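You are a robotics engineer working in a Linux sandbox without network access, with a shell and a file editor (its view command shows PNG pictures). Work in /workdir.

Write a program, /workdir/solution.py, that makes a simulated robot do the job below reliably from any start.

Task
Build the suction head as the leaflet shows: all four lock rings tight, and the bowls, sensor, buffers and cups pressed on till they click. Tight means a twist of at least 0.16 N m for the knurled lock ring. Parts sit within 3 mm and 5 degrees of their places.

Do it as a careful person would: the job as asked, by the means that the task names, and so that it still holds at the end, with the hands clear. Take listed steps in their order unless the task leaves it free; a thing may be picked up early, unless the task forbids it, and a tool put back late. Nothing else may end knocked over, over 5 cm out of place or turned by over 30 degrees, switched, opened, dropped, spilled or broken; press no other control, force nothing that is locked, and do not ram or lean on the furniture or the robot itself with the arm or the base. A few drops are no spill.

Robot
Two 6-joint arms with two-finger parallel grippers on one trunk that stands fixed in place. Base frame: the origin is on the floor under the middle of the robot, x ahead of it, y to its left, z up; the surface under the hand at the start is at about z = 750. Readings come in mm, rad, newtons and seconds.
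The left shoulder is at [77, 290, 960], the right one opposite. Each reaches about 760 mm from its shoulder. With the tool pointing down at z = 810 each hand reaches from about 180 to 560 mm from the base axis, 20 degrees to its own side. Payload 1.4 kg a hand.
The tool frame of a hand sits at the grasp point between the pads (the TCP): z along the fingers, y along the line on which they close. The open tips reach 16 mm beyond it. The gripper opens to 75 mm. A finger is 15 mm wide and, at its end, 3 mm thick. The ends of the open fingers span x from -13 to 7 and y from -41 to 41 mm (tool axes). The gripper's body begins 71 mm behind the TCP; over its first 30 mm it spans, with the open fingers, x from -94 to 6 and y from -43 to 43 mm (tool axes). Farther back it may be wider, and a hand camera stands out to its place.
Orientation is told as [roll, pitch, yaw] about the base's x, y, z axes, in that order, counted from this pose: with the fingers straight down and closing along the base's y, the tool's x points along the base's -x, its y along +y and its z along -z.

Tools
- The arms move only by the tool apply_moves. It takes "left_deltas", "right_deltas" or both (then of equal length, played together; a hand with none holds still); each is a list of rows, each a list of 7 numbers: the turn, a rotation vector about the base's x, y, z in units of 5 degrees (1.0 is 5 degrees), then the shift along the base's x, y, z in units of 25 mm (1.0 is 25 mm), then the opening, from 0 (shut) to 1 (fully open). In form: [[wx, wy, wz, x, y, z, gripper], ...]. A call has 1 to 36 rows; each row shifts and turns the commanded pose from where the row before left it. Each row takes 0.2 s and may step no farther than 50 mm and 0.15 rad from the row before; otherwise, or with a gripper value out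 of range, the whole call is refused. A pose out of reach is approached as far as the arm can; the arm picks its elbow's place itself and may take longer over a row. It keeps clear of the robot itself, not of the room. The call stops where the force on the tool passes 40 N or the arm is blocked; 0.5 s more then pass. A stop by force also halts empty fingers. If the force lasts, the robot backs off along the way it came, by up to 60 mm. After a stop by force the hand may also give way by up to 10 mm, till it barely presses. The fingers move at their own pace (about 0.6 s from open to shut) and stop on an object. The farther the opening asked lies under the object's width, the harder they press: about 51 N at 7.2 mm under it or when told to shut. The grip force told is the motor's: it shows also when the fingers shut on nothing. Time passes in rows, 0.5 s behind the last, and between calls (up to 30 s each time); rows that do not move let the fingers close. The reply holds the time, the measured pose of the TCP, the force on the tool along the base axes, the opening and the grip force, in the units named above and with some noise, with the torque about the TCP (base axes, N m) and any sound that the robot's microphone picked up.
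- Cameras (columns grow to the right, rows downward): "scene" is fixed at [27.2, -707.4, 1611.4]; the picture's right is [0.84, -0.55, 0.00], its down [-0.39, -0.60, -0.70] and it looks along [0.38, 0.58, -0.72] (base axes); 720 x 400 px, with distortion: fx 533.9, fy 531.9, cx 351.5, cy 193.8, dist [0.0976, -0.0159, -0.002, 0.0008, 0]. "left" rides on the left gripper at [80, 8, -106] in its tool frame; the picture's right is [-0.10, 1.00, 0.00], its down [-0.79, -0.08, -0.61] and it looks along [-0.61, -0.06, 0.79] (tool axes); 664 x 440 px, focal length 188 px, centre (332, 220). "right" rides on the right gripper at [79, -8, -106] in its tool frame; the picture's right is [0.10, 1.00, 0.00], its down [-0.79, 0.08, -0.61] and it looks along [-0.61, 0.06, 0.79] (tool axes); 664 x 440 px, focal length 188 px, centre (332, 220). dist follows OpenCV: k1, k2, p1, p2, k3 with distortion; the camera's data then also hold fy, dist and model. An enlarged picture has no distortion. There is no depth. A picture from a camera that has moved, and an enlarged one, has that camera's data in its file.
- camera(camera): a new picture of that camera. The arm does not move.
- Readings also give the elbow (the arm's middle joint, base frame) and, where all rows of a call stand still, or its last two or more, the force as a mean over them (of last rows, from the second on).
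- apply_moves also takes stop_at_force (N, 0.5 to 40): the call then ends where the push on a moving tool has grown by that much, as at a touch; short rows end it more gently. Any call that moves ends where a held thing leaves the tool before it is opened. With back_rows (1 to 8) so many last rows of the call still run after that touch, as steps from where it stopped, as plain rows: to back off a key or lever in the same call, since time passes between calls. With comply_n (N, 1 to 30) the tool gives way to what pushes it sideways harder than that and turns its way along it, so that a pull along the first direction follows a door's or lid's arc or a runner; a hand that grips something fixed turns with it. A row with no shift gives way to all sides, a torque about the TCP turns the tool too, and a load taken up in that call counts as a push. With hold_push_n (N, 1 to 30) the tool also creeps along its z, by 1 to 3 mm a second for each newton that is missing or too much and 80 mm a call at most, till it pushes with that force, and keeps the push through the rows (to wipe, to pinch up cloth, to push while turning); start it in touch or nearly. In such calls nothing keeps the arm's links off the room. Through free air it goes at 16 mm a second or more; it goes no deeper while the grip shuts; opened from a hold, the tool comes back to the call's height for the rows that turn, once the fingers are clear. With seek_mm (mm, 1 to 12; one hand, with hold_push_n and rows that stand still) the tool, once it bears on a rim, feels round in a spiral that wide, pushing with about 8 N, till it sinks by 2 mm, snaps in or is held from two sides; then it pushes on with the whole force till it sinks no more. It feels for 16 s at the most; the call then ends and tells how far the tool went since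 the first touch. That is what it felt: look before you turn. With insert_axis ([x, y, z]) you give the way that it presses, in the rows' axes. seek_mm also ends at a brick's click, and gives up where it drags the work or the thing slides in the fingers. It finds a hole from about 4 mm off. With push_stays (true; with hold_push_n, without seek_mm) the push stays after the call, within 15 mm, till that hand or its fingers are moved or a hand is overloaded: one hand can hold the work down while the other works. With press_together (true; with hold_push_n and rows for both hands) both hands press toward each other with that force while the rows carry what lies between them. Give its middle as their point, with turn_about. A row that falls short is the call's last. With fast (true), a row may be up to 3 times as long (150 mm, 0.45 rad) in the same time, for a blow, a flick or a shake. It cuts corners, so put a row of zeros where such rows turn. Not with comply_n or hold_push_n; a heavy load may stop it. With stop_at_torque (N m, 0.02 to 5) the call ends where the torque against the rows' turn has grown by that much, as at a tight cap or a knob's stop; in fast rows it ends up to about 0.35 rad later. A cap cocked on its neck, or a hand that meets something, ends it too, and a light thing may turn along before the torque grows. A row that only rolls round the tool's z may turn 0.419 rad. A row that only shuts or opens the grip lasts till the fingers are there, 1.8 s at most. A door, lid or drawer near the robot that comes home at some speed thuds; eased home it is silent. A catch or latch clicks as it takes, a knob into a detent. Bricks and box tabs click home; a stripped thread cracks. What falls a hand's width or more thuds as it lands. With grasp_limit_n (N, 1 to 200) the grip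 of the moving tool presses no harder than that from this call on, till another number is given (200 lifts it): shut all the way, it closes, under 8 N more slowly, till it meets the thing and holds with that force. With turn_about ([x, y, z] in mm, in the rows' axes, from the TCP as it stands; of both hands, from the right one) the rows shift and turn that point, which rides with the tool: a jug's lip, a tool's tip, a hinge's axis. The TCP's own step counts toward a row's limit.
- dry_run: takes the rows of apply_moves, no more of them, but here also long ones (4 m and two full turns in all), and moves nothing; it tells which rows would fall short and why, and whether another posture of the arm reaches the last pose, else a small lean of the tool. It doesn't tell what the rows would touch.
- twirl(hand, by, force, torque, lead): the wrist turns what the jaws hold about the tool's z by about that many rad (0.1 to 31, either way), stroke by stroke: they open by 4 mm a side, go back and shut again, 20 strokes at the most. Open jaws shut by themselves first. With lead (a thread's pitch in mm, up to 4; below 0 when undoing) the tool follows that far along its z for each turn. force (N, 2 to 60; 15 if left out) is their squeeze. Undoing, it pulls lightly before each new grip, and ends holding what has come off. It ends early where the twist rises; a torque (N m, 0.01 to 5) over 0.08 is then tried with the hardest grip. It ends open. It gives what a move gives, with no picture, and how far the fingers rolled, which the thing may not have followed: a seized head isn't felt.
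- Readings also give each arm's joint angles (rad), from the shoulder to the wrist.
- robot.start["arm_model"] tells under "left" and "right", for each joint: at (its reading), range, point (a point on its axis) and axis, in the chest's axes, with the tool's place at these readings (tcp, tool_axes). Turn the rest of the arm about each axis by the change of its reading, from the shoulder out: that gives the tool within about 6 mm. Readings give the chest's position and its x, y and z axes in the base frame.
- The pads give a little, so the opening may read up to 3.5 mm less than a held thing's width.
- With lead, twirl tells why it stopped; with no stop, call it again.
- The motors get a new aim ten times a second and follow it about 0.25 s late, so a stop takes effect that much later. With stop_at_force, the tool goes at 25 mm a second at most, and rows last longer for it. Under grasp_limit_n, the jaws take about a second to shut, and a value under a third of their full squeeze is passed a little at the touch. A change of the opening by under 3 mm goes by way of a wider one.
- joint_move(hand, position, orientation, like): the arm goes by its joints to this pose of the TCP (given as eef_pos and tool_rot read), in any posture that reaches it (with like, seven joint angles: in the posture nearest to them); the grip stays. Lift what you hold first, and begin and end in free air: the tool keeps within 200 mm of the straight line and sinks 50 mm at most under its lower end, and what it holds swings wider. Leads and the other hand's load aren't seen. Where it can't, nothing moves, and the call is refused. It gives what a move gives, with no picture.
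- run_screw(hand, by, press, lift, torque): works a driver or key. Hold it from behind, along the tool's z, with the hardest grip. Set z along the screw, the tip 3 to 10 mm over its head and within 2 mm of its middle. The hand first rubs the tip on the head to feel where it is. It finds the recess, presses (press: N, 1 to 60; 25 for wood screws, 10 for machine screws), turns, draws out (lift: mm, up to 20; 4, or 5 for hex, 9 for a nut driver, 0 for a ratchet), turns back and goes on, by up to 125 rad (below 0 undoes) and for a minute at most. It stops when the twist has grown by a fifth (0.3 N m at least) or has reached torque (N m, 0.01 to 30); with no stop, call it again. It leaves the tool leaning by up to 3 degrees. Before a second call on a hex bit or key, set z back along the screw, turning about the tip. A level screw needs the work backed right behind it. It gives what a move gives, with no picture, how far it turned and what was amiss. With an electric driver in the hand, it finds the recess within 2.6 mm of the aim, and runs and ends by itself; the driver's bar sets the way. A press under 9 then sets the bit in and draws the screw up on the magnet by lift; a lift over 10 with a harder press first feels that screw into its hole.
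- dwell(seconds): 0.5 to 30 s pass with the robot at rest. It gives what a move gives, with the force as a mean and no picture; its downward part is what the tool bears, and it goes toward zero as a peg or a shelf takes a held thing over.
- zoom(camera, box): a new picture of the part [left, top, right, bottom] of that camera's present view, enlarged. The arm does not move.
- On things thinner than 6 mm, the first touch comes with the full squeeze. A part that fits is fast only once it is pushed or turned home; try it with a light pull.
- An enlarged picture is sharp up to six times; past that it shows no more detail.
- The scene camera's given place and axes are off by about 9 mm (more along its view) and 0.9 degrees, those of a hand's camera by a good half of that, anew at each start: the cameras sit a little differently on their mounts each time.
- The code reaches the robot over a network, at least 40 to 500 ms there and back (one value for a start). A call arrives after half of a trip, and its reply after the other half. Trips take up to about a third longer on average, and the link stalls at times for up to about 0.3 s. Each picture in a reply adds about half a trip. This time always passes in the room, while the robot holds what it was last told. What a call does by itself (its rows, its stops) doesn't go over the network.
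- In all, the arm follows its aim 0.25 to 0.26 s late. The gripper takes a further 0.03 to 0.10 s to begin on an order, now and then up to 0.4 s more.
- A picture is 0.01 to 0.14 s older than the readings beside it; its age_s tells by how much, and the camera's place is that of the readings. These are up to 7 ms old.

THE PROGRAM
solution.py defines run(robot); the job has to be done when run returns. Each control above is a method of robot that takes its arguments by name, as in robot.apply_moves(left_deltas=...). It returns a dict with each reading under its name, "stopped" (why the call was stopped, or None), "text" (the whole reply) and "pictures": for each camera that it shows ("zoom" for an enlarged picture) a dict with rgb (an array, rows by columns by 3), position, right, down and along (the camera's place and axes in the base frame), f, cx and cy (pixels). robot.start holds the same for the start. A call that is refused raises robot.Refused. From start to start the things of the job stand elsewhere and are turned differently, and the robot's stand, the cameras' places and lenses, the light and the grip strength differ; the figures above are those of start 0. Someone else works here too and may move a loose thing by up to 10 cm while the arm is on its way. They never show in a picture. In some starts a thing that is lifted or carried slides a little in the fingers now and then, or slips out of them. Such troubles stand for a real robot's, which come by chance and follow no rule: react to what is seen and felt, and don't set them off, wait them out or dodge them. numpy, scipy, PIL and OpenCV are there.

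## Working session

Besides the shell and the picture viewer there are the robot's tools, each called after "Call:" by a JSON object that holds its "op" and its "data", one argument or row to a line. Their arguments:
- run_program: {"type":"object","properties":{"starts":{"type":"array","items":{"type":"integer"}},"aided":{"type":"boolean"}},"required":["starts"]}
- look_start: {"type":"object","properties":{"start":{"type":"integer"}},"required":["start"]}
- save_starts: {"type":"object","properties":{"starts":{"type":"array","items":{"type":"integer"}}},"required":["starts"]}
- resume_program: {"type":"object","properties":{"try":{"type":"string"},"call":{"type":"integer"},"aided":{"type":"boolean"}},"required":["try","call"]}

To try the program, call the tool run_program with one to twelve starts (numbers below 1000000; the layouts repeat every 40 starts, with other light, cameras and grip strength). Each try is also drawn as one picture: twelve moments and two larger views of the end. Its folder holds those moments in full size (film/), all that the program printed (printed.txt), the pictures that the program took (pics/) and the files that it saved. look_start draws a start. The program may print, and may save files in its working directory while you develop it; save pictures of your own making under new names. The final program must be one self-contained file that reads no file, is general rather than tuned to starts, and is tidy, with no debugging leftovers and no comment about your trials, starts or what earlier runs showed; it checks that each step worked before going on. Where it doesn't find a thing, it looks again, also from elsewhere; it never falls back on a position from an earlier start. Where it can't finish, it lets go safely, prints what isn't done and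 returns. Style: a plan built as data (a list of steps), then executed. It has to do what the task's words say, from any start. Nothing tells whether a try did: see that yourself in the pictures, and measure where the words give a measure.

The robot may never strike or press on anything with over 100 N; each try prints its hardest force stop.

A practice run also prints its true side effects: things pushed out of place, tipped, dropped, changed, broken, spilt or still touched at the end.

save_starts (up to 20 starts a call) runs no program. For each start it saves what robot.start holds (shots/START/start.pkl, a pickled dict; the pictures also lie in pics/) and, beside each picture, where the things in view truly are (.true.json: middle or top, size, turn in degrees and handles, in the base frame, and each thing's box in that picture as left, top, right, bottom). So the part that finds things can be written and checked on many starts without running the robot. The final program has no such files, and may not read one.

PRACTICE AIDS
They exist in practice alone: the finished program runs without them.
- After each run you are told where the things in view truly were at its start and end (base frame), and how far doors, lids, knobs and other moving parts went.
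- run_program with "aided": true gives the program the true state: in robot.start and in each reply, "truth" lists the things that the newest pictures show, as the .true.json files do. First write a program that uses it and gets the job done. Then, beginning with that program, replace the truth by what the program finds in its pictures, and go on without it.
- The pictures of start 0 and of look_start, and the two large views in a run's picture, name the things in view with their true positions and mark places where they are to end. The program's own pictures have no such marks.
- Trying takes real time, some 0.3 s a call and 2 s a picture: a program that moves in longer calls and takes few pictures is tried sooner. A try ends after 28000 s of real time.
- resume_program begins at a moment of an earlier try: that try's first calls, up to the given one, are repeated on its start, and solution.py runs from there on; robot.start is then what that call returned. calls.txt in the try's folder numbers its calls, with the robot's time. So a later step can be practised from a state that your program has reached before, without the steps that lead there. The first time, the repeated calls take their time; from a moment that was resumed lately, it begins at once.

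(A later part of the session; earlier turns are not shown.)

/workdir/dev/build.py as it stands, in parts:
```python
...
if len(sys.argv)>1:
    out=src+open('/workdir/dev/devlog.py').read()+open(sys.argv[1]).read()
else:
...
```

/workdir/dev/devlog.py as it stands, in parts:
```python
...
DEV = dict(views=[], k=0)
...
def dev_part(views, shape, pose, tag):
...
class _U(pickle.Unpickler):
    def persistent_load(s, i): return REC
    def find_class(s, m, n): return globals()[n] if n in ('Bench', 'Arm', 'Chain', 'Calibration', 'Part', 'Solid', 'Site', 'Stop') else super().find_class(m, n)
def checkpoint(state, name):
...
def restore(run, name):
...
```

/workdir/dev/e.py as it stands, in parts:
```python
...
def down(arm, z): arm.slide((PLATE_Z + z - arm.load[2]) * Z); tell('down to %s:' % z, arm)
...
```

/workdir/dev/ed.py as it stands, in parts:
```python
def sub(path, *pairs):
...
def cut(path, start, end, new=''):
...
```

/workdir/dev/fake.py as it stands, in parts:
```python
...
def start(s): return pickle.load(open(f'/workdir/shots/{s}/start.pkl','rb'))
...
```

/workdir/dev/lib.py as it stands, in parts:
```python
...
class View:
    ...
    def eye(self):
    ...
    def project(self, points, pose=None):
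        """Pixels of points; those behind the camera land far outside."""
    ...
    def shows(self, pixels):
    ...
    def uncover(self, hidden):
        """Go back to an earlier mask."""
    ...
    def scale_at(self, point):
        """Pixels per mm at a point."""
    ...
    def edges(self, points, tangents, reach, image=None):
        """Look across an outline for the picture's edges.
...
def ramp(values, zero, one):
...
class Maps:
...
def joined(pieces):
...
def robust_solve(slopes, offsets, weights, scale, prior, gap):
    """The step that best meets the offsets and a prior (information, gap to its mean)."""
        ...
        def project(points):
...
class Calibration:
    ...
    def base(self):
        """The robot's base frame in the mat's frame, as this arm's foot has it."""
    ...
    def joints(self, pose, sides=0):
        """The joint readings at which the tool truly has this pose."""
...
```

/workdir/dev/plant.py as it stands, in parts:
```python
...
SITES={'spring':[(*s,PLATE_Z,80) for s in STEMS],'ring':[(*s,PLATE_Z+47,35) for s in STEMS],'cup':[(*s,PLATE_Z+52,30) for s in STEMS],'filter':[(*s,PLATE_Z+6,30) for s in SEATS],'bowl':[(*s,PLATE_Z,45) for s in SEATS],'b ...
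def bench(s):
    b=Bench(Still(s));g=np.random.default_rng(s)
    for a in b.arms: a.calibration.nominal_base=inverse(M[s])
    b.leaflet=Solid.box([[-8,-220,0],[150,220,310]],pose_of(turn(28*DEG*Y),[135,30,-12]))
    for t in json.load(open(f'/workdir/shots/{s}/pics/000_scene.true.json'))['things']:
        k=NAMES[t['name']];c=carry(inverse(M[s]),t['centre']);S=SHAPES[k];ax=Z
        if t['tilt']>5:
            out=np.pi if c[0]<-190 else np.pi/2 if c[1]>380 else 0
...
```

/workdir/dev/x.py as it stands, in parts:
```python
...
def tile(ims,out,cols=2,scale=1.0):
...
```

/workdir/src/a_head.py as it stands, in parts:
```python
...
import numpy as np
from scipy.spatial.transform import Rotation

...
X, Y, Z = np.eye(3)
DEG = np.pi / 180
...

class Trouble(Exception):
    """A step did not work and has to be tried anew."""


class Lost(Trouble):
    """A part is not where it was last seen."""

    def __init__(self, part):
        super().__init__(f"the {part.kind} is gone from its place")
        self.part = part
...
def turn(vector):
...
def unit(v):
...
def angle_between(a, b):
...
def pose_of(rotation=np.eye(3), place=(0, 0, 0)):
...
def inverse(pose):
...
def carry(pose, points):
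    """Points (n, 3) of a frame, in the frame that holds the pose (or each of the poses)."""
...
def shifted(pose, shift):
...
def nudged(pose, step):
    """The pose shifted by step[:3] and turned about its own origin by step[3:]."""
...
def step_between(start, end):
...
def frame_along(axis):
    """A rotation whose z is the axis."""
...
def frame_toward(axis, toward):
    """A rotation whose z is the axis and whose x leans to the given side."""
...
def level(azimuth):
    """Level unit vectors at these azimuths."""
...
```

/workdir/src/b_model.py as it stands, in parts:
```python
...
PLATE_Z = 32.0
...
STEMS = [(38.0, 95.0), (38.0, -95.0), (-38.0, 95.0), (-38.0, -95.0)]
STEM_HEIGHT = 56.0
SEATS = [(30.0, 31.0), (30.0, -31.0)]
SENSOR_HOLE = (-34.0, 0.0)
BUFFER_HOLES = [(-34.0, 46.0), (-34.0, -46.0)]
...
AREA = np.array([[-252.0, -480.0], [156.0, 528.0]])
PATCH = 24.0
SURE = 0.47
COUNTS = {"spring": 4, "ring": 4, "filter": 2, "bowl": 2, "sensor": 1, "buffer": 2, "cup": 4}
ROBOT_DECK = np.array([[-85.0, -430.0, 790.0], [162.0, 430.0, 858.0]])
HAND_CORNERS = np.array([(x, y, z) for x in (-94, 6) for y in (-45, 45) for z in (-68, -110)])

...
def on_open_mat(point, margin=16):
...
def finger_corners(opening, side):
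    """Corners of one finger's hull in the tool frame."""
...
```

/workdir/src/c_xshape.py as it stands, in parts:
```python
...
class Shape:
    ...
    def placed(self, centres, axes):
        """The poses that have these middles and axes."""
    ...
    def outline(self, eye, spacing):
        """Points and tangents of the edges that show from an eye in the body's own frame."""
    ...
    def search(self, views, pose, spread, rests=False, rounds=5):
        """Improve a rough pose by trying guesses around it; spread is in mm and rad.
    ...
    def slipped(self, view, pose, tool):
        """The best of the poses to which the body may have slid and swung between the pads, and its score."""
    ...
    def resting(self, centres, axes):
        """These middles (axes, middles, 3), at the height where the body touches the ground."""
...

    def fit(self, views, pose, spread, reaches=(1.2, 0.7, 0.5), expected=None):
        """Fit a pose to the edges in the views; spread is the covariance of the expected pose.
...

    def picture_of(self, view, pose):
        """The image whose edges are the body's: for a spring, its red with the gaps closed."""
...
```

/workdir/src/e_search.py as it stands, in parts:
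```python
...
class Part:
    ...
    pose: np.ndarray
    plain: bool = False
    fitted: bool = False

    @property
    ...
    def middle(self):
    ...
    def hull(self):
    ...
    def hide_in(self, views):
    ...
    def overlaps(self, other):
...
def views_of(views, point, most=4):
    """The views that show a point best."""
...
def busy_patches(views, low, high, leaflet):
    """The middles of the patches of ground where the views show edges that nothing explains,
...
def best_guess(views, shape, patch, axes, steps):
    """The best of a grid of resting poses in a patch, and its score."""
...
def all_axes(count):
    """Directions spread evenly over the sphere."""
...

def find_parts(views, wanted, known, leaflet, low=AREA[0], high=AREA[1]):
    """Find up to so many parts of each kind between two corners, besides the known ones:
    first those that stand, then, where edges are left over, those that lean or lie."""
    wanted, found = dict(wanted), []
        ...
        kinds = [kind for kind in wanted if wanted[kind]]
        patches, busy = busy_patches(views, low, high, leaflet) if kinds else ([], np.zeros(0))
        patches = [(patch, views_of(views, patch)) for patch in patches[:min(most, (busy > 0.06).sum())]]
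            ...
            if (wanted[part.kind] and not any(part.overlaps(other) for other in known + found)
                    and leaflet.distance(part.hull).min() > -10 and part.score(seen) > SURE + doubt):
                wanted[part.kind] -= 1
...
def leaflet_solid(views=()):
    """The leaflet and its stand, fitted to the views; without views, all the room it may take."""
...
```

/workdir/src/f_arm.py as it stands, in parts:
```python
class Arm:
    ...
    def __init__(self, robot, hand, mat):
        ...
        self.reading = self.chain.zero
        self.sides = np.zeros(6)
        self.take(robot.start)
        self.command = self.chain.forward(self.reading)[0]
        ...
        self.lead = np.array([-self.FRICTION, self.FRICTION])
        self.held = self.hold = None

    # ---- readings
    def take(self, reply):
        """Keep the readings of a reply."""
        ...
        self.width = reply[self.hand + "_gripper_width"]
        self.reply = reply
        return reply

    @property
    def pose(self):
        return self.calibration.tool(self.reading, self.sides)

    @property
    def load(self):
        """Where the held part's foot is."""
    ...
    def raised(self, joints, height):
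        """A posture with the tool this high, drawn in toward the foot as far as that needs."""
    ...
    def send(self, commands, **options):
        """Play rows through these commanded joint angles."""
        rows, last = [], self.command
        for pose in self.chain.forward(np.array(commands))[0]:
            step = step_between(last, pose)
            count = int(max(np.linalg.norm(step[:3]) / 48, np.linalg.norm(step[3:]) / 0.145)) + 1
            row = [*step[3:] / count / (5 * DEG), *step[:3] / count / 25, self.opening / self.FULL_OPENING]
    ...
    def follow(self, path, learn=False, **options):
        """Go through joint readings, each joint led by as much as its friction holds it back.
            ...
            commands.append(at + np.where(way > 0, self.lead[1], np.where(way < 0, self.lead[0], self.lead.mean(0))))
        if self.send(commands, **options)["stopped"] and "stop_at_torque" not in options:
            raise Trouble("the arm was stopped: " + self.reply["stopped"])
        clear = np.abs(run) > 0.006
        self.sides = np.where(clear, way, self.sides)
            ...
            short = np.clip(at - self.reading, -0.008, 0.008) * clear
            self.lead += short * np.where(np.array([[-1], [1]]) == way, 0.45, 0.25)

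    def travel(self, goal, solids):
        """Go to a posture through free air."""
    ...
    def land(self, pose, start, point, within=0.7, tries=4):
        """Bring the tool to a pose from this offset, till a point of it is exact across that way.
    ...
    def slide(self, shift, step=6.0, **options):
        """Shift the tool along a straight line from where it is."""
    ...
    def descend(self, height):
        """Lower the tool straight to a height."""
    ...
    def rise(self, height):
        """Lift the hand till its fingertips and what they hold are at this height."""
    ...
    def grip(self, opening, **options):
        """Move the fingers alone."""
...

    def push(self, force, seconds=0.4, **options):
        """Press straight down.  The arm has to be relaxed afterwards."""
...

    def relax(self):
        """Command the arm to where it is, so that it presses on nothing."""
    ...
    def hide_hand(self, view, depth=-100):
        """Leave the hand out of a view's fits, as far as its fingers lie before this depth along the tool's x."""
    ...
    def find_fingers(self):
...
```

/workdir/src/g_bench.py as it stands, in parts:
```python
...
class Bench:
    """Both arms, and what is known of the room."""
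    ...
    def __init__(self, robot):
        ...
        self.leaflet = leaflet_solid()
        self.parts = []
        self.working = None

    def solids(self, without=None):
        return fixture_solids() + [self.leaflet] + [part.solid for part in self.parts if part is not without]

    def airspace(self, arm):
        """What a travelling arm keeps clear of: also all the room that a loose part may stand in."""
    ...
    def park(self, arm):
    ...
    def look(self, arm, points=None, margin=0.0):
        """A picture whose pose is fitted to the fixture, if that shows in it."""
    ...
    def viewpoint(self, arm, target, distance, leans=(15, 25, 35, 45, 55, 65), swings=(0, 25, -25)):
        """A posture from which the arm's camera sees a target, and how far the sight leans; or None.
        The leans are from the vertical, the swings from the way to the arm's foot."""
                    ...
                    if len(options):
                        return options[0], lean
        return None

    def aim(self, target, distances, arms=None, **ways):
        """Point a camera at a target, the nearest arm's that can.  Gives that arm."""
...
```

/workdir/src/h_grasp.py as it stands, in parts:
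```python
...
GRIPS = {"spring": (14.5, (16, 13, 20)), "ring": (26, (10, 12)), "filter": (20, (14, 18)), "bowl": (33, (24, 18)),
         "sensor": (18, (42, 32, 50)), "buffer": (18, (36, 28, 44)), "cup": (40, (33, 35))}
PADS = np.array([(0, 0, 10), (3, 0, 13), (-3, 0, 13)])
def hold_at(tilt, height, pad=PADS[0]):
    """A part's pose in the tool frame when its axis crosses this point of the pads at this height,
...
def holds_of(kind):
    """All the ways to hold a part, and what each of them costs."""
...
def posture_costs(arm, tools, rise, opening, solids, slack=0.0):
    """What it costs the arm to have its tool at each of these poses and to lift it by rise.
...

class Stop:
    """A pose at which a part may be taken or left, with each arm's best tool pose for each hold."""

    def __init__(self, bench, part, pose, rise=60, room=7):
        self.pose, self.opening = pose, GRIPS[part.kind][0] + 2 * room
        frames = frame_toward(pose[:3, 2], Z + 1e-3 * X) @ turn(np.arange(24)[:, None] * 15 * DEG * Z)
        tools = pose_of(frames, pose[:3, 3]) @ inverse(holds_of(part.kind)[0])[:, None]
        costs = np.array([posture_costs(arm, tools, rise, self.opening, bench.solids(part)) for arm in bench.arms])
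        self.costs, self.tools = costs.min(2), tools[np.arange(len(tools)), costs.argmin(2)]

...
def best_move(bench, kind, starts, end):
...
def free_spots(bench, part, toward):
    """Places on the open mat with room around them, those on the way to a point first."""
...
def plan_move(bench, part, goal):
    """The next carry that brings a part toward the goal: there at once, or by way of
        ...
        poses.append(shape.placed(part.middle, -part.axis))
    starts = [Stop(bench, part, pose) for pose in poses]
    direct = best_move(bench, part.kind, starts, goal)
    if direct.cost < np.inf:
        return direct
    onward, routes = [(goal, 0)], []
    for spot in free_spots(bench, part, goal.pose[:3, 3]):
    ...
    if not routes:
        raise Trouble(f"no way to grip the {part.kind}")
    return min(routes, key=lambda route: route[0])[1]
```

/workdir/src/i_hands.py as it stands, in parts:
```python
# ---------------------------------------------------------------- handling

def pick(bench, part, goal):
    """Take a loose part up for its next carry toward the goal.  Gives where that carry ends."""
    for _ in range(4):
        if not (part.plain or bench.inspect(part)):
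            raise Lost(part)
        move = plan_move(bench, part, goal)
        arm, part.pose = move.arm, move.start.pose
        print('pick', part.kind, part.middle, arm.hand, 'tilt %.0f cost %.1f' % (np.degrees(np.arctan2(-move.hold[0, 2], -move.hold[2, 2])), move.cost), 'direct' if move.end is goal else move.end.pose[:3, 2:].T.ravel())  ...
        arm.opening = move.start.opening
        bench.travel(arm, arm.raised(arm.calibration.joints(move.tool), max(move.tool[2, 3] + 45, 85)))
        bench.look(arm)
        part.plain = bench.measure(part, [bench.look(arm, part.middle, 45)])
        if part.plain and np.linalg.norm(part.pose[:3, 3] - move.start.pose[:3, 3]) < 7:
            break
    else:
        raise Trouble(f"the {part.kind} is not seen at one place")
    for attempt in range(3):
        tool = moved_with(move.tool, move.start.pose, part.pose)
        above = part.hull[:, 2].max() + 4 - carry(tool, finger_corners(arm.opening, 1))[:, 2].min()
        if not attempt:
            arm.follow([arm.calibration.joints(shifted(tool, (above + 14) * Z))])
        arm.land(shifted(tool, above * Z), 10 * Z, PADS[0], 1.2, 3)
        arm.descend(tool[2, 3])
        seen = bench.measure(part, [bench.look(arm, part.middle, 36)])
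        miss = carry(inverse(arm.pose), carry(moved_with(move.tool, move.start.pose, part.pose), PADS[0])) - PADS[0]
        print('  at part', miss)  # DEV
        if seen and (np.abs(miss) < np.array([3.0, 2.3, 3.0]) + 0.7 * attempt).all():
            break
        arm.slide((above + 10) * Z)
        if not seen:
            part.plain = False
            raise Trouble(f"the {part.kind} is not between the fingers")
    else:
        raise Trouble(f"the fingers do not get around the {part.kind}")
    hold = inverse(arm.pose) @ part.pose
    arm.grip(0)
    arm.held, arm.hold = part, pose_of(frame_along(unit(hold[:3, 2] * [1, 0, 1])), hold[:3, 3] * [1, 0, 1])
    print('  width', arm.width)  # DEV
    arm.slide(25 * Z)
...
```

View /workdir/tmp/a.png

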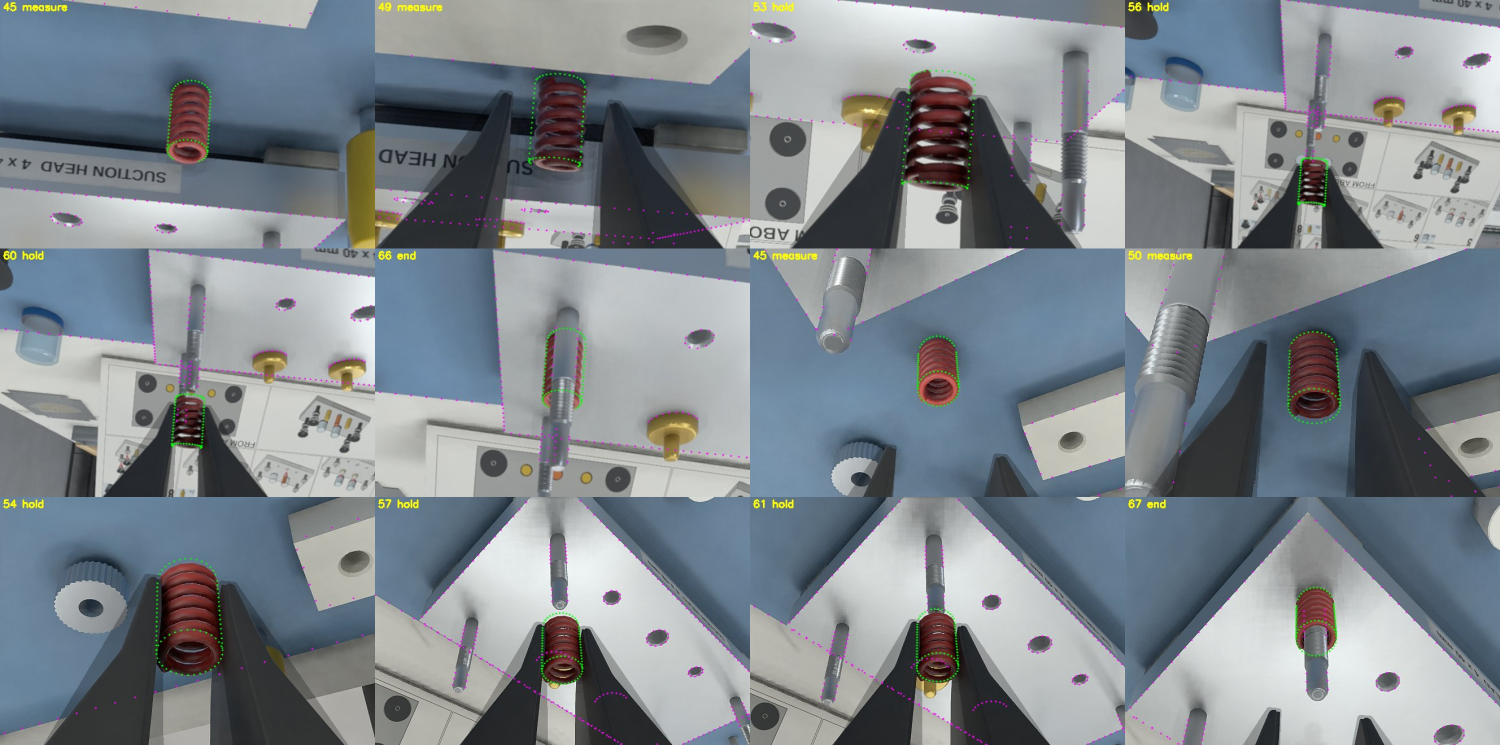

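```bash
cd /workdir/dev && cat > p.py <<'E'
from ed import *
sub('src/a_head.py','from scipy.spatial','from scipy.linalg import block_diag\nfrom scipy.spatial')
cut('src/a_head.py','class Trouble(Exception)','# ------------------------------------------------','''class Trouble(Exception):
    """A step did not work and has to be tried anew; around a place, things may have moved."""

    def __init__(self, reason, place=None):
        super().__init__(reason)
        self.place = place


''')
cut('src/c_xshape.py','    def fit(self, views','    def picture_of','''    def fit(self, views, pose, spread, expected=None):
        """Fit a pose to the edges in the views; spread is the covariance of the expected pose.

        Each view may be off a little across its sight and much along it, for a body's
        size tells its distance poorly.  Gives the pose and the share of its edges found.
        """
        expected = pose if expected is None else expected
        sights = [unit(pose[:3, 3] - view.eye) for view in views]
        prior = np.linalg.inv(block_diag(spread, *(0.12 * np.eye(3) + 25 * np.outer(way, way) for way in sights)))
        images, slack = [self.picture_of(view, pose) for view in views], np.zeros((len(views), 3))
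        for reach in (1.4, 0.8, 0.5):
            rows = []
            for view, image, shift, own in zip(views, images, slack, np.eye(len(views))):
                seen = shifted(pose, shift)
                points, tangents = self.outline(carry(inverse(seen), view.eye), 1.2)
                points, tangents = carry(seen, points), tangents @ seen[:3, :3].T
                pixel = 1 / view.scale_at(seen[:3, 3])
                offsets, strength, pull = view.edges(points, tangents, max(reach / pixel, 2), image)
                rows.append((np.c_[pull, np.cross(points - seen[:3, 3], pull), np.kron(own, pull)] * pixel,
                             offsets * pixel, ramp(strength, 0.4, 2.0), view.shows(view.project(points))))
            slopes, offsets, trust, shown = joined(rows)
            scale = max(0.15, reach / 4)
            step = robust_solve(slopes, offsets, trust / (2 * scale) ** 2, scale, prior,
                                np.r_[step_between(pose, expected), -slack.ravel()])[0]
            pose, slack = nudged(pose, step[:6]), slack + step[6:].reshape(-1, 3)
        found = (np.abs(offsets - slopes @ step) < 0.3) * trust
        return pose, found.sum() / max(shown.sum(), 30)

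''')
sub('src/e_search.py','''def find_parts(views, wanted, known, leaflet, low=AREA[0], high=AREA[1]):
    """Find up to so many parts of each kind between two corners, besides the known ones:
    first those that stand, then, where edges are left over, those that lean or lie."""''','''def find_parts(views, wanted, known, refuted, leaflet, area):
    """Find up to so many parts of each kind in an area, besides the known ones and those refuted
    twice: first those that stand, then, where edges are left over, those that lean or lie."""''',
'busy_patches(views, low, high, leaflet) if','busy_patches(views, *area, leaflet) if',
'''                    and leaflet.distance(part.hull).min() > -10 and part.score(seen) > SURE + doubt):''',
'''                    and sum(part.kind == other.kind and part.overlaps(other) for other in refuted) < 2
                    and leaflet.distance(part.hull).min() > -10 and part.score(seen) > SURE + doubt):''',
'''    plain: bool = False
''','''    plain: bool = False  # its pose is known well enough to grip it
''','''    fitted: bool = False
''','''    fitted: bool = False  # it is in its place on the plate
''')
sub('src/f_arm.py','''        self.held = self.hold = None
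''','''        self.held = self.hold = None
''','''        self.sides = np.zeros(6)
        self.take''','''        self.sides, self.snapped = np.zeros(6), False
        self.take''','''        self.reply = reply
''','''        self.snapped |= "snap" in reply["text"]
        self.reply = reply
''','''    @property
    def foot(self):''','''    @property
    def holding(self):
        return bool(self.held) and abs(self.width - GRIPS[self.held.kind][0] + 1.5) < 4

    @property
    def foot(self):''',
'''        rows, last = [], self.command
''','''        rows, last, stretch = [], self.command, 3 if options.get("fast") else 1
''','count = int(max(np.linalg.norm(step[:3]) / 48, np.linalg.norm(step[3:]) / 0.145)) + 1','count = int(max(np.linalg.norm(step[:3]) / 48, np.linalg.norm(step[3:]) / 0.145) / stretch) + 1',
'''        if self.send(commands, **options)["stopped"] and "stop_at_torque" not in options:
            raise Trouble("the arm was stopped: " + self.reply["stopped"])
''','''        stopped = self.send(commands, **options)["stopped"]
        if stopped and "torque grew" not in stopped:
            raise Trouble("the arm was " + stopped, self.pose[:3, 3])
''','''            self.lead += short * np.where(np.array([[-1], [1]]) == way, 0.45, 0.25)
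''','''            self.lead += short * np.where(np.array([[-1], [1]]) == way, 0.35, 0.2)
        return stopped
''')
cut('src/f_arm.py','    def push(self','    def relax','''    def push(self, force):
        """Press straight down for a while, and ease off again."""
        rows = [[0, 0, 0, 0, 0, 0, self.opening / self.FULL_OPENING]] * 14
        self.take(self.robot.apply_moves(**{self.hand + "_deltas": rows}, hold_push_n=force,
                                         insert_axis=(-self.calibration.base[2, :3]).tolist()))
        print('  pushed', force, self.load, self.snapped, self.reply[self.hand + '_force'], self.reply['stopped'])  # DEV
        self.grip(self.opening)
        self.relax()
        print('  eased', self.load, self.reply[self.hand + '_force'])  # DEV

''')
cut('src/g_bench.py','    def aim(self',None,'''    def aim(self, target, distances, arm=None, **ways):
        """Point a camera at a target: this arm's if it can, else the nearest arm's that can.
        Gives that arm, or None."""
        arms = sorted(self.arms, key=lambda each: np.linalg.norm(each.foot - target)
                      - 120 * (each is self.working) - 1000 * (each is arm))
        for options in (ways, {"leans": range(5, 70, 10), "swings": (0, 30, -30, 60, -60, 90, -90)}):
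            for distance in distances:
                for each in arms:
                    found = self.viewpoint(each, target, distance, **options)
                    if found is not None:
                        self.travel(each, found)
                        return each
        return None

    def overviews(self, sights, **ways):
        """Whole and enlarged views of the ground around places; sights pairs each with an arm and a swing."""
        wholes, tiles = [], []
        for target, arm, swing in sights:
            arm = self.aim(target, (270, 350, 450), arm, swings=swing + np.array([0, 25, -25]), **ways)
            if arm:
                wholes.append(self.look(arm))
                across = wholes[-1].pose[:3, 0] * 200, wholes[-1].pose[:3, 1] * 125
                tiles.append(self.look(arm, [target + side * way for side in (-1, 1) for way in across]))
        return wholes, tiles

    def survey(self, swing=0, margin=0):
        """Look over the whole bench for the leaflet and the parts."""
        wholes, tiles = self.overviews([(np.array([x, y * arm.side, 0.0]) * (1 + margin / 400), arm, swing)
                                        for arm in self.arms for x, y in self.STATIONS])
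        if not self.parts:
            self.leaflet = leaflet_solid(wholes)
        self.take_stock(tiles, AREA + [[0, -margin], [margin, margin]], 0)

    def look_around(self, place):
        """See anew what lies around a place."""
        centre = np.clip(place * [1, 1, 0], [*AREA[0] + 40, 0], [*AREA[1] - 40, 0])
        tiles = self.overviews([(centre, None, swing) for swing in (70, 0, -70)], leans=(30, 20, 40, 50))[1]
        self.take_stock(tiles, np.maximum(centre[:2] + [[-156], [156]], [AREA[0, 0], -np.inf]), 1)

    def take_stock(self, views, area, strays):
        """Forget the loose parts that the views show to be gone, and find those that are missing,
        and so many more of each kind, which may have come from elsewhere."""
        for part in self.loose():
            seen = views_of(views, part.middle)
            if len(seen) > 1 and (area[0] < part.middle[:2]).all() and (part.middle[:2] < area[1]).all():
                self.unmask(part, seen)
                if part.shape.search(seen, part.pose, (0.7, 0), rounds=2)[1] < SURE:
                    self.parts.remove(part)
                for view in seen:
                    view.uncover(view.bare)
        wanted = {kind: max(count - sum(part.kind == kind for part in self.parts), 0) + strays * bool(self.loose(kind))
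                  for kind, count in COUNTS.items()}
        found = find_parts(views, wanted, self.parts, self.refuted, self.leaflet, area)
        for part in found: print('  found', part.kind, part.middle, part.axis, part.plain)  # DEV
        self.parts += found

    def loose(self, kind=None):
        return [part for part in self.parts if not part.fitted and kind in (None, part.kind)]

    def unmask(self, part, views):
        """Hide in the views all that stands in front of a part, and nothing else."""
        for view in views:
            view.uncover(view.bare)
            depth = np.linalg.norm(part.middle - view.eye)
            for other in self.parts:
                if other is not part and np.linalg.norm(other.middle - view.eye) < depth and not (
                        other.fitted and np.hypot(*(other.middle - part.middle)[:2]) < 5):
                    other.hide_in([view])

    def confirm(self, part, view):
        """Refine a loose part's pose by a close view.  Tells if it is still there."""
        self.unmask(part, [view])
        shape, tilt = part.shape, 0.015 * (part.axis[2] < 0.999) + 1e-4
        near, score = shape.search([view], part.pose, (1.3, 0), rounds=3)
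        pose, share = shape.fit([view], near, np.diag([0.9, 0.9, 0.4, tilt, tilt, tilt]) ** 2, part.pose)
        print('  confirm', part.kind, round(score, 2), round(share, 2), pose[:3, 3], 'moved', pose[:3, 3] - part.pose[:3, 3])  # DEV
        dev_part([view], shape, pose, 'confirm')  # DEV
        part.plain = score > SURE and np.linalg.norm(pose[:3, 3] - part.pose[:3, 3]) < 4
        if part.plain:
            part.pose = pose if tilt > 0.01 else pose_of(place=pose[:3, 3])
        return part.plain

    def inspect(self, part):
        """Look at a loose part from two sides to see how it lies."""
        views, arm, shape = [], None, part.shape
        for side in (1, -1):
            swings = side * np.array([50, 70, 30, 100, 130, 10])
            arm = self.aim(part.middle, (180, 240, 330, 450), arm, leans=(35, 25, 45, 15, 55), swings=swings)
            if not arm:
                raise Trouble(f"no camera can be pointed at the {part.kind}")
            self.look(arm)
            views.append(self.look(arm, part.middle, 48))
        self.unmask(part, views)
        pose, score = shape.search(views, shape.placed(part.middle, Z), (5.0, 0), True)
        rough = sorted((best_guess(views, shape, part.middle, band, 9) for band in np.array_split(all_axes(240), 8)),
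                       key=lambda guess: -guess[1])
        leaning, better = max((shape.search(views, guess, (1.8, 7 * DEG), True, 6) for guess, _ in rough[:3]),
                              key=lambda guess: guess[1])
        print('  inspect', part.kind, round(score, 2), round(better, 2), leaning[:3, 2])  # DEV
        tilt = 1e-4
        if better > score + 0.06 and (leaning[2, 2] < 0.98 or not on_open_mat(part.middle)):
            pose, score, tilt = leaning, better, 0.05
        pose = shape.fit(views, pose, np.diag([3, 3, 0.4 + 12 * tilt, tilt, tilt, tilt]) ** 2)[0]
        dev_part(views, shape, pose, 'inspect')  # DEV
        if score < SURE:
            self.parts.remove(part)
            self.refuted.append(part)
            raise Trouble(f"the {part.kind} is gone from its place", part.middle)
        part.pose, part.plain = pose if tilt > 0.01 else pose_of(place=pose[:3, 3]), True

    def height_of(self, arm, part):
        """How high over the plate an upright part's foot is seen at its site; None if it is not seen there."""
        view, shape = self.look(arm, part.hull, 22), part.shape
        self.unmask(part, [view])
        centres = part.middle + np.array([(x, y, z) for x in (-0.6, 0, 0.6) for y in (-0.6, 0, 0.6)
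                                          for z in np.arange(-9, 14, 0.5)])
        scores = shape.score([view], centres[None], Z[None])[0]
        pose, share = shape.fit([view], shape.placed(centres[np.argmax(scores)], Z),
                                np.diag([0.3, 0.3, 5, 0.002, 0.002, 0.002]) ** 2, part.pose)
        print('  height', part.kind, round(scores.max(), 2), round(share, 2), pose[:3, 3] - PLATE_Z * Z)  # DEV
        dev_part([view], shape, pose, 'height')  # DEV
        return pose[2, 3] - PLATE_Z if scores.max() > 0.4 else None


''')
sub('src/g_bench.py','''        self.parts = []
''','''        self.parts, self.refuted = [], []
''','''        self.working = None

''','''        self.working = None
        for arm in self.arms:
            arm.find_fingers()
            self.look(arm)

''','''a target, and how far the sight leans; or None.''','''a target, or None.''','return options[0], lean','return options[0]')
sub('src/h_grasp.py','''    def __init__(self, bench, part, pose, rise=60, room=7):
        self.pose, self.opening = pose, GRIPS[part.kind][0] + 2 * room
        frames = frame_toward(pose[:3, 2], Z + 1e-3 * X) @ turn(np.arange(24)[:, None] * 15 * DEG * Z)
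        tools = pose_of(frames, pose[:3, 3]) @ inverse(holds_of(part.kind)[0])[:, None]
        costs = np.array([posture_costs(arm, tools, rise, self.opening, bench.solids(part)) for arm in bench.arms])
''','''    def __init__(self, bench, part, pose, rise=60, room=7, slack=0.0):
        self.pose, self.rise, self.opening = pose, rise, GRIPS[part.kind][0] + 2 * room
        tools = spun(pose, 24) @ inverse(holds_of(part.kind)[0])[:, None]
        costs = np.array([posture_costs(arm, tools, rise, self.opening, bench.solids(part), slack)
                          for arm in bench.arms])
''','''class Stop:''','''def spun(pose, count):
    """A part's pose in so many clockwise turns about its axis."""
    turns = turn(np.arange(count)[:, None] * -2 * np.pi / count * Z)
    return pose_of(frame_toward(pose[:3, 2], Z + 1e-3 * X) @ turns, pose[:3, 3])


class Stop:''','''    starts = [Stop(bench, part, pose) for pose in poses]
    direct = best_move(bench, part.kind, starts, goal)
''','''    starts = [Stop(bench, part, pose) for pose in poses]
    if min(start.costs.min() for start in starts) == np.inf:
        starts = [Stop(bench, part, pose, 40, 4.5, 1.0) for pose in poses]
    direct = best_move(bench, part.kind, starts, goal)
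''','''raise Trouble(f"no way to grip the {part.kind}")''','''raise Trouble(f"no way to grip the {part.kind}", part.middle)''')
open('/workdir/src/i_hands.py','w').write('''# ---------------------------------------------------------------- handling

def moved_with(tool, before, after):
    """A tool pose that keeps its place on a part whose foot and axis have changed."""
    across = np.cross(before[:3, 2], after[:3, 2])
    rotation = turn(unit(across) * angle_between(before[:3, 2], after[:3, 2]))
    return pose_of(rotation @ tool[:3, :3], after[:3, 3] + rotation @ (tool[:3, 3] - before[:3, 3]))


def hover_over(bench, part, goal):
    """Plan a loose part's next carry toward the goal, and go over it with the hand that is to take it."""
    for _ in range(3):
        if not part.plain:
            bench.inspect(part)
        move = plan_move(bench, part, goal)
        arm, part.pose = move.arm, move.start.pose
        print('pick', part.kind, part.middle, part.axis, arm.hand, 'tilt %.0f cost %.1f' % (np.degrees(np.arctan2(-move.hold[0, 2], -move.hold[2, 2])), move.cost), 'direct' if move.end is goal else move.end.pose[:3, 2:].T.ravel())  # DEV
        arm.opening = move.start.opening
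        bench.travel(arm, arm.raised(arm.calibration.joints(move.tool), max(move.tool[2, 3] + 45, 85)))
        bench.look(arm)
        if bench.confirm(part, bench.look(arm, part.middle, 45)):
            return move
    raise Trouble(f"the {part.kind} is not seen at one place", part.middle)


def pick(bench, part, move):
    """Get the fingers around a part, grip it and lift it."""
    arm = move.arm
    for attempt in range(3):
        tool = moved_with(move.tool, move.start.pose, part.pose)
        above = part.hull[:, 2].max() + 4 - carry(tool, finger_corners(arm.opening, 1))[:, 2].min()
        if not attempt:
            arm.follow([arm.calibration.joints(shifted(tool, (above + 14) * Z))])
        arm.land(shifted(tool, above * Z), 10 * Z, PADS[0], 1.3, 3)
        arm.descend(tool[2, 3])
        if not bench.confirm(part, bench.look(arm, part.middle, 36)):
            raise Trouble(f"the {part.kind} is not between the fingers")
        miss = carry(inverse(arm.pose), carry(moved_with(move.tool, move.start.pose, part.pose), PADS[0])) - PADS[0]
        print('  at part', miss)  # DEV
        if (np.abs(miss) < np.array([3.0, 2.3, 3.0]) + 0.7 * attempt).all():
            break
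        arm.slide((above + 10) * Z)
    else:
        raise Trouble(f"the fingers do not get around the {part.kind}", part.middle)
    hold = inverse(arm.pose) @ part.pose
    arm.grip(0)
    arm.held, arm.hold = part, pose_of(frame_along(unit(hold[:3, 2] * [1, 0, 1])), hold[:3, 3] * [1, 0, 1])
    part.plain = False
    if not arm.holding:
        arm.held = None
        raise Trouble(f"the fingers did not shut on the {part.kind}")
    arm.slide(25 * Z)
    arm.rise(60)
    check_hold(arm, bench.look(arm, carry(arm.pose @ arm.hold, part.shape.hull), 14))


def check_hold(arm, view):
    """Measure anew how the held part sits in the fingers."""
    part, shape = arm.held, arm.held.shape
    if not arm.holding:
        raise Trouble(f"the {part.kind} has slipped from the fingers")
    tool = view.pose @ inverse(arm.calibration.mount)
    expected = tool @ arm.hold
    view.uncover(0 * view.bare)
    arm.hide_hand(view, 0)
    frame = np.kron(np.eye(2), frame_toward(expected[:3, 2], tool[:3, 1]))
    spread = frame @ np.diag([0.4, 0.5, 1.5, 0.025, 0.012, 0.012]) ** 2 @ frame.T
    part.pose, share = shape.fit([view], expected, spread)
    score = part.score([view])
    slid, better = shape.slipped(view, expected, tool)
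    if better > score + 0.1:
        part.pose, share = shape.fit([view], slid, spread)
    print('  hold' + ' SLID' * int(better > score + 0.1), round(score, 2), round(better, 2), round(share, 2), 'w %.1f' % arm.width, frame.T @ np.r_[part.pose[:3, 3] - expected[:3, 3], np.cross(expected[:3, 2], part.axis) * 57])  # DEV
    dev_part([view], shape, part.pose, 'hold')  # DEV
    arm.hold = inverse(tool) @ part.pose


def carry_over(bench, arm, pose, rise, height):
    """Carry the held part to this height over a pose.  Gives that pose, turned as suits the arm."""
    part, poses = arm.held, spun(pose, 48)
    costs = posture_costs(arm, poses @ inverse(arm.hold), rise, GRIPS[part.kind][0] + 8, bench.solids(part), 1.0)
    if costs.min() == np.inf:
        raise Trouble(f"the {part.kind} cannot be brought to its place as it is held")
    pose = poses[np.argmin(costs)]
    bench.travel(arm, arm.calibration.joints(shifted(pose, height * Z) @ inverse(arm.hold)))
    bench.look(arm)
    return pose


def poise(bench, arm, pose, within):
    """Hold the part at a pose in free air, as exactly as that across the way down."""
    for attempt in range(4):
        held = carry(arm.pose @ arm.hold, arm.held.shape.hull)
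        check_hold(arm, bench.look(arm, np.r_[held, [pose[:3, 3], [*pose[:2, 3], PLATE_Z]]], 22))
        miss = arm.load - pose[:3, 3]
        print('  over', miss, (arm.pose @ arm.hold)[:2, 2] * 57)  # DEV
        if attempt and np.hypot(*miss[:2]) < within * (0.7 + 0.3 * attempt):
            return
        arm.land(moved_with(arm.pose, arm.pose @ arm.hold, pose), 9 * Z, arm.hold[:3, 3], 0.8 * within)


def lower(arm, foot):
    """Lower the held part in short stages till its foot is at a point, or it is held up or pushed aside."""
    while arm.load[2] > foot[2] + 1.5:
        before, stage = arm.load[2], min(arm.load[2] - foot[2], 14)
        arm.slide(-stage * Z)
        print('  lower', arm.load - PLATE_Z * Z, arm.reply[arm.hand + '_force'], arm.snapped)  # DEV
        if before - arm.load[2] < 0.55 * stage or np.hypot(*(arm.load - foot)[:2]) > 4.5:
            return


def let_go(arm):
    """Open the fingers a little and lift them clear of the part."""
    part, arm.held = arm.held, None
    part.pose = arm.pose @ arm.hold
    arm.grip(arm.width + 10)
    tips = carry(arm.pose, finger_corners(arm.width, 1))[:, 2].min()
    arm.slide((part.hull[:, 2].max() + 5 - tips) * Z, 8.0)
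    return part


def lay_down(bench, arm, pose):
    """Leave the held part on the mat."""
    pose = carry_over(bench, arm, pose, 40, 30)
    poise(bench, arm, shifted(pose, 8 * Z), 4.0)
    lower(arm, pose[:3, 3] - 2 * Z)
    let_go(arm)
    arm.rise(60)


def put_aside(bench, arm):
    """Leave the held part on a free spot of the mat, standing if it is held so that it can."""
    part, shape = arm.held, arm.held.shape
    axes = np.r_[[Z], np.cos(shape.lying) * Z + np.sin(shape.lying) * level(np.arange(8) * np.pi / 4), [-Z]]
    spots = free_spots(bench, part, arm.load)
    for axis in axes:
        for spot in spots:
            pose = shape.placed(shape.resting(spot[None, None], axis[None])[0, 0], axis)
            tools = spun(pose, 48) @ inverse(arm.hold)
            if posture_costs(arm, tools, 40, arm.width + 10, bench.solids(part), 0.7).min() < np.inf:
                return lay_down(bench, arm, pose)
    raise Trouble(f"no spot to put the {part.kind} down")


def sweep_around(bench, ring):
    """The arm and the tool poses that make the longest clockwise stroke around a ring on its stem."""
    options = []
    for arm in bench.arms:
        for tilt in range(0, 51, 10):
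            tools = spun(ring.pose, 48) @ inverse(hold_at(tilt, 10))
            able = np.tile(posture_costs(arm, shifted(tools, -10 * Z), 40, 36, bench.solids(ring)) < 4.5, 2)
            for first in np.flatnonzero(able[:48] & ~able[47:95]):
                count = np.argmin(able[first:])
                worth = min(count, 28) - tilt / 5 + 2 * (arm is bench.working)
                options += [(worth, arm, tools[(first + np.arange(count)) % 48])] if count > 6 else []
    if not options:
        raise Trouble("no hand can turn a ring")
    return max(options, key=lambda option: option[0])[1:]


def stroke(arm, tools, brisk):
    """Grip a ring, turn it along the tool poses, let it go and turn back.
    Gives how far the hand turned and whether the twist stopped it."""
    arm.grip(0)
    if abs(arm.width - GRIPS["ring"][0] + 1.5) > 3:
        raise Trouble("the fingers did not shut on the ring")
    path = [arm.calibration.joints(tool) for tool in shifted(tools, -2 * Z)]
    stopped = arm.follow(path[:0:-3 if brisk else -1][::-1], stop_at_torque=TWIST, fast=brisk)
    reached = np.argmax(np.einsum("nij,ij->n", tools[:, :3, :3], arm.pose[:3, :3]))
    print('  stroke', brisk, reached * 7.5, 'w', arm.width, carry(arm.pose, PADS[0]) - carry(tools[reached], PADS[0]), arm.reply[arm.hand + '_force'], arm.reply[arm.hand + '_ft_torque'], arm.reply['t'], 'STOP' if stopped else '')  # DEV
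    arm.grip(36)
    arm.follow([arm.calibration.joints(tool) for tool in [*tools[:max(reached, 1):3][::-1], tools[0]]], fast=True)
    return reached * 2 * np.pi / 48, bool(stopped)


''')
sub('src/b_model.py','SURE = 0.47\n','SURE = 0.47\nPITCH = 1.25\nTWIST = 0.2\n')
open('/workdir/src/j_plan.py','w').write('''# ---------------------------------------------------------------- the job

@dataclass(eq=False)
class Step:
    """What to do with a kind of part at a site.  The heights are those of the part's foot over the plate:
    where it is clear of all that stands there, where it meets the lip that guides it, and where it ends."""
    action: object
    kind: str
    site: tuple
    clear: float
    lip: float
    seat: float

    def __str__(self):
        return f"{self.action.__name__.replace('_', ' ')} the {self.kind} at {self.site}"

    def foot(self, height):
        return np.array([*self.site, PLATE_Z + height])


def choose_part(bench, step):
    """The loose part that suits a step best, and the stop at its site.  Searches if none is known."""
    for swing, margin in ((40, 0), (-40, 60), (0, 140)):
        if not bench.loose(step.kind):
            bench.survey(swing, margin)
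    parts = bench.loose(step.kind)
    if not parts:
        bench.refuted.clear()
        raise Trouble(f"no loose {step.kind} is to be seen")
    goal = Stop(bench, parts[0], pose_of(place=step.foot(step.seat)), step.clear - step.seat + 16, 4)

    def cost(part):
        direct = best_move(bench, part.kind, [Stop(bench, part, part.pose)], goal).cost
        return min(direct, 20) + 3 * (not part.plain) + 30 * part.failures + np.linalg.norm(part.middle - goal.pose[:3, 3]) / 200

    return min(parts, key=cost), goal


def fetch(bench, step):
    """Take up a part so that it can go to its site.  Gives the arm that holds it."""
    part, goal = choose_part(bench, step)
    part.failures += 1
    for _ in range(4):
        move = hover_over(bench, part, goal)
        pick(bench, part, move)
        if move.end is goal:
            return move.arm
        lay_down(bench, move.arm, move.end.pose)
    raise Trouble(f"the {part.kind} does not come to stand as needed")


def enter(bench, arm, step, depth):
    """Lower the held part into its place, at least to this height.  Where it does not go in,
    it is tried nearer to the camera and farther, for that is the way in which a picture tells least."""
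    pose = carry_over(bench, arm, pose_of(place=step.foot(step.seat)), step.clear - step.seat + 16,
                      step.clear - step.seat + 16)
    sight = unit((arm.pose @ arm.calibration.mount)[:3, 2] * [1, 1, 0])
    for offset in (0, 0, 1.8, -1.8, 3.6, -3.6):
        poise(bench, arm, pose_of(pose[:3, :3], step.foot(step.clear + 3) + offset * sight), 0.9)
        arm.snapped = False
        lower(arm, step.foot(step.seat - 1))
        if arm.load[2] < PLATE_Z + depth and np.hypot(*(arm.load[:2] - step.site)) < 4.5:
            return
        print('  NOT IN', offset)  # DEV
        arm.slide((PLATE_Z + step.clear + 10 - arm.load[2]) * Z)
    raise Trouble(f"the {step.kind} does not go into its place")


def leave(bench, arm, step):
    """Let the part go, and see that it sits at its site."""
    part = let_go(arm)
    dropped, part.pose = part.pose, pose_of(place=step.foot(step.seat))
    arm.slide((PLATE_Z + max(step.clear + 8, step.seat + part.shape.length + 14)
               - carry(arm.pose, finger_corners(arm.width, 1))[:, 2].min()) * Z, 12.0)
    height = bench.height_of(arm, part)
    if height is None or abs(height - step.seat) > 3:
        part.pose = dropped
        raise Trouble(f"the {part.kind} does not sit in its place")
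    part.fitted = True


def slip_on(bench, step):
    """Set a part over its post."""
    arm = fetch(bench, step)
    enter(bench, arm, step, step.seat + 5)
    leave(bench, arm, step)


def press_on(bench, step):
    """Set a part in its place and press it till it clicks."""
    arm = fetch(bench, step)
    enter(bench, arm, step, step.lip - 3)
    for force in (18, 24, 30):
        if not arm.snapped:
            arm.push(force)
    if not arm.snapped:
        raise Trouble(f"the {step.kind} does not click")
    leave(bench, arm, step)


def tighten(bench, step):
    """Screw a ring down in strokes, till two strokes in a row end at once by the twist."""
    ring = next(part for part in bench.parts
                if part.fitted and part.kind == step.kind and tuple(part.pose[:2, 3]) == step.site)
    arm, tools = sweep_around(bench, ring)
    print('sweep', arm.hand, len(tools) * 7.5, np.degrees(np.arccos(min(1, -tools[0, 2, 2]))))  # DEV
    arm.opening, top = 36, ring.pose[2, 3]
    bench.travel(arm, arm.calibration.joints(shifted(tools[0], 35 * Z)))
    bench.look(arm)
    arm.land(shifted(tools[0], 16 * Z), 9 * Z, PADS[0], 1.2)
    arm.descend(tools[0][2, 3])
    stops = 0
    for _ in range(int(9 * 48 / (len(tools) - 1))):
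        left = ring.pose[2, 3] - PLATE_Z - step.seat
        turned, stopped = stroke(arm, shifted(tools, (ring.pose[2, 3] - top) * Z),
                                 not stops and left > PITCH * (0.6 + len(tools) / 48))
        ring.pose = shifted(ring.pose, -min(PITCH * turned / (2 * np.pi), left) * Z)
        stops = stops * (turned < 0.7) + 1 if stopped else 0
        if stops == 2:
            break
    arm.slide(24 * Z)
    height = bench.height_of(arm, ring)
    if height is not None:
        ring.pose = pose_of(place=step.foot(max(height, step.seat)))
    if stops < 2 or height is None or height > step.seat + 1.5:
        raise Trouble("the ring is not tight")


PLAN = [
    *(Step(slip_on, "spring", stem, 56, 56, 0) for stem in STEMS),
    *(step for stem in STEMS for step in (Step(slip_on, "ring", stem, 56, 56, 34),
                                          Step(tighten, "ring", stem, 56, 34, 26.5))),
    *(Step(slip_on, "filter", seat, 20, 20, 7) for seat in SEATS),
    *(Step(press_on, "bowl", seat, 31, 7, 0) for seat in SEATS),
    Step(press_on, "sensor", SENSOR_HOLE, 0, 0, -14),
    *(Step(press_on, "buffer", hole, 0, 0, -14) for hole in BUFFER_HOLES),
    *(Step(press_on, "cup", stem, 56, 56, 44) for stem in STEMS),
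]


def free_hand(bench):
    """Get the working hand empty and clear of everything.  Gives where a part fell from it, if one did."""
    arm, fell = bench.working, None
    arm.grip(arm.opening)
    arm.relax()
    if arm.held and not arm.holding:
        bench.parts.remove(arm.held)
        fell, arm.held = arm.load, None
    if not arm.held and arm.opening < 1:
        arm.grip(arm.width + 10)
    arm.slide(20 * Z)
    arm.rise(PLATE_Z + STEM_HEIGHT + 8)
    if arm.held:
        put_aside(bench, arm)
    return fell


def carry_out(robot, bench, step):
    """Do a step, and after a mishap sort things out and do it anew.  Tells if it is done."""
    trouble = None
    for _ in range(9):
        try:
            if trouble:
                fell = free_hand(bench)
                place = getattr(trouble, "place", None) if fell is None else fell
                if place is not None:
                    bench.look_around(place)
            step.action(bench, step)
            return True
        except (Trouble, robot.Refused) as mishap:
            print(f"{step}: {mishap}")
            print('TROUBLE', REC.n)  # DEV
            trouble = mishap
    return False


def finish(robot, bench):
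    """Let go of whatever is held, and take both hands away."""
    for tidy in (free_hand, lambda bench: bench.park(bench.working)):
        for _ in range(2):
            try:
                tidy(bench)
                break
            except (Trouble, robot.Refused) as mishap:
                print(f"clearing the hands: {mishap}")


def run(robot):
    bench = Bench(robot)
    bench.survey()
    todo = list(PLAN)
    while todo and carry_out(robot, bench, todo[0]):
        todo.pop(0)
    finish(robot, bench)
    for step in todo:
        print(f"not done: {step}")
''')
sub('src/e_search.py','''on the plate
''','''on the plate
    failures: int = 0
''')
sub('dev/devlog.py',"'Site', 'Stop')","'Stop')")
open('/workdir/dev/full.py','w').write('''
RESUME = None
def main(robot):
    if RESUME:
        bench, first = restore(*RESUME)
        for arm in bench.arms: arm.take(robot.start) if arm.hand + '_eef_pos' in robot.start else 0
    else:
        bench, first = Bench(robot), 0; bench.survey()
    troubles = 0
    for k in range(first, len(PLAN)):
        if k in SKIP: continue
        checkpoint((bench, k), str(k)); print('STEP', k, PLAN[k], 't', bench.working.reply['t'])
        if not carry_out(robot, bench, PLAN[k]):
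            finish(robot, bench); return 'FAILED at %d %s' % (k, PLAN[k])
    finish(robot, bench)
    return 'done, troubles %d, not in %d' % tuple(open('dev.txt').read().count(w) for w in ('TROUBLE', 'NOT IN'))
SKIP = ()
''')
E
python p.py && python build.py full.py && python -c "import lib" && cat > st.py <<'E'
from plant import *
for s in range(20):
    b=bench(s);b.leaflet=leaflet_solid();b.parts=[];o=[]
    for arm in b.arms:
        for x,y in b.STATIONS:
            t=np.array([x,y*arm.side,0.])
            if all(b.viewpoint(arm,t,d) is None for d in (270,350,450)): o.append((arm.hand,x,y,int(np.linalg.norm((arm.foot-t)[:2])),any(b.viewpoint(a,t,d,range(5,70,10),(0,30,-30,60,-60,90,-90)) is not None for a in b.arms for d in (270,350,450))))
    print(s,o)
E
sed -i 's/^def bench(s):/Arm.find_fingers=lambda s:0;Bench.look=lambda *a:0\ndef bench(s):/' plant.py; python st.py
```

```text
0 []
1 []
2 []
3 []
4 []
5 []
6 []
7 [('right', -160, 240, 131, True)]
8 []
9 []
10 []
11 []
12 []
13 []
14 []
15 []
16 []
17 []
18 []
19 []
```

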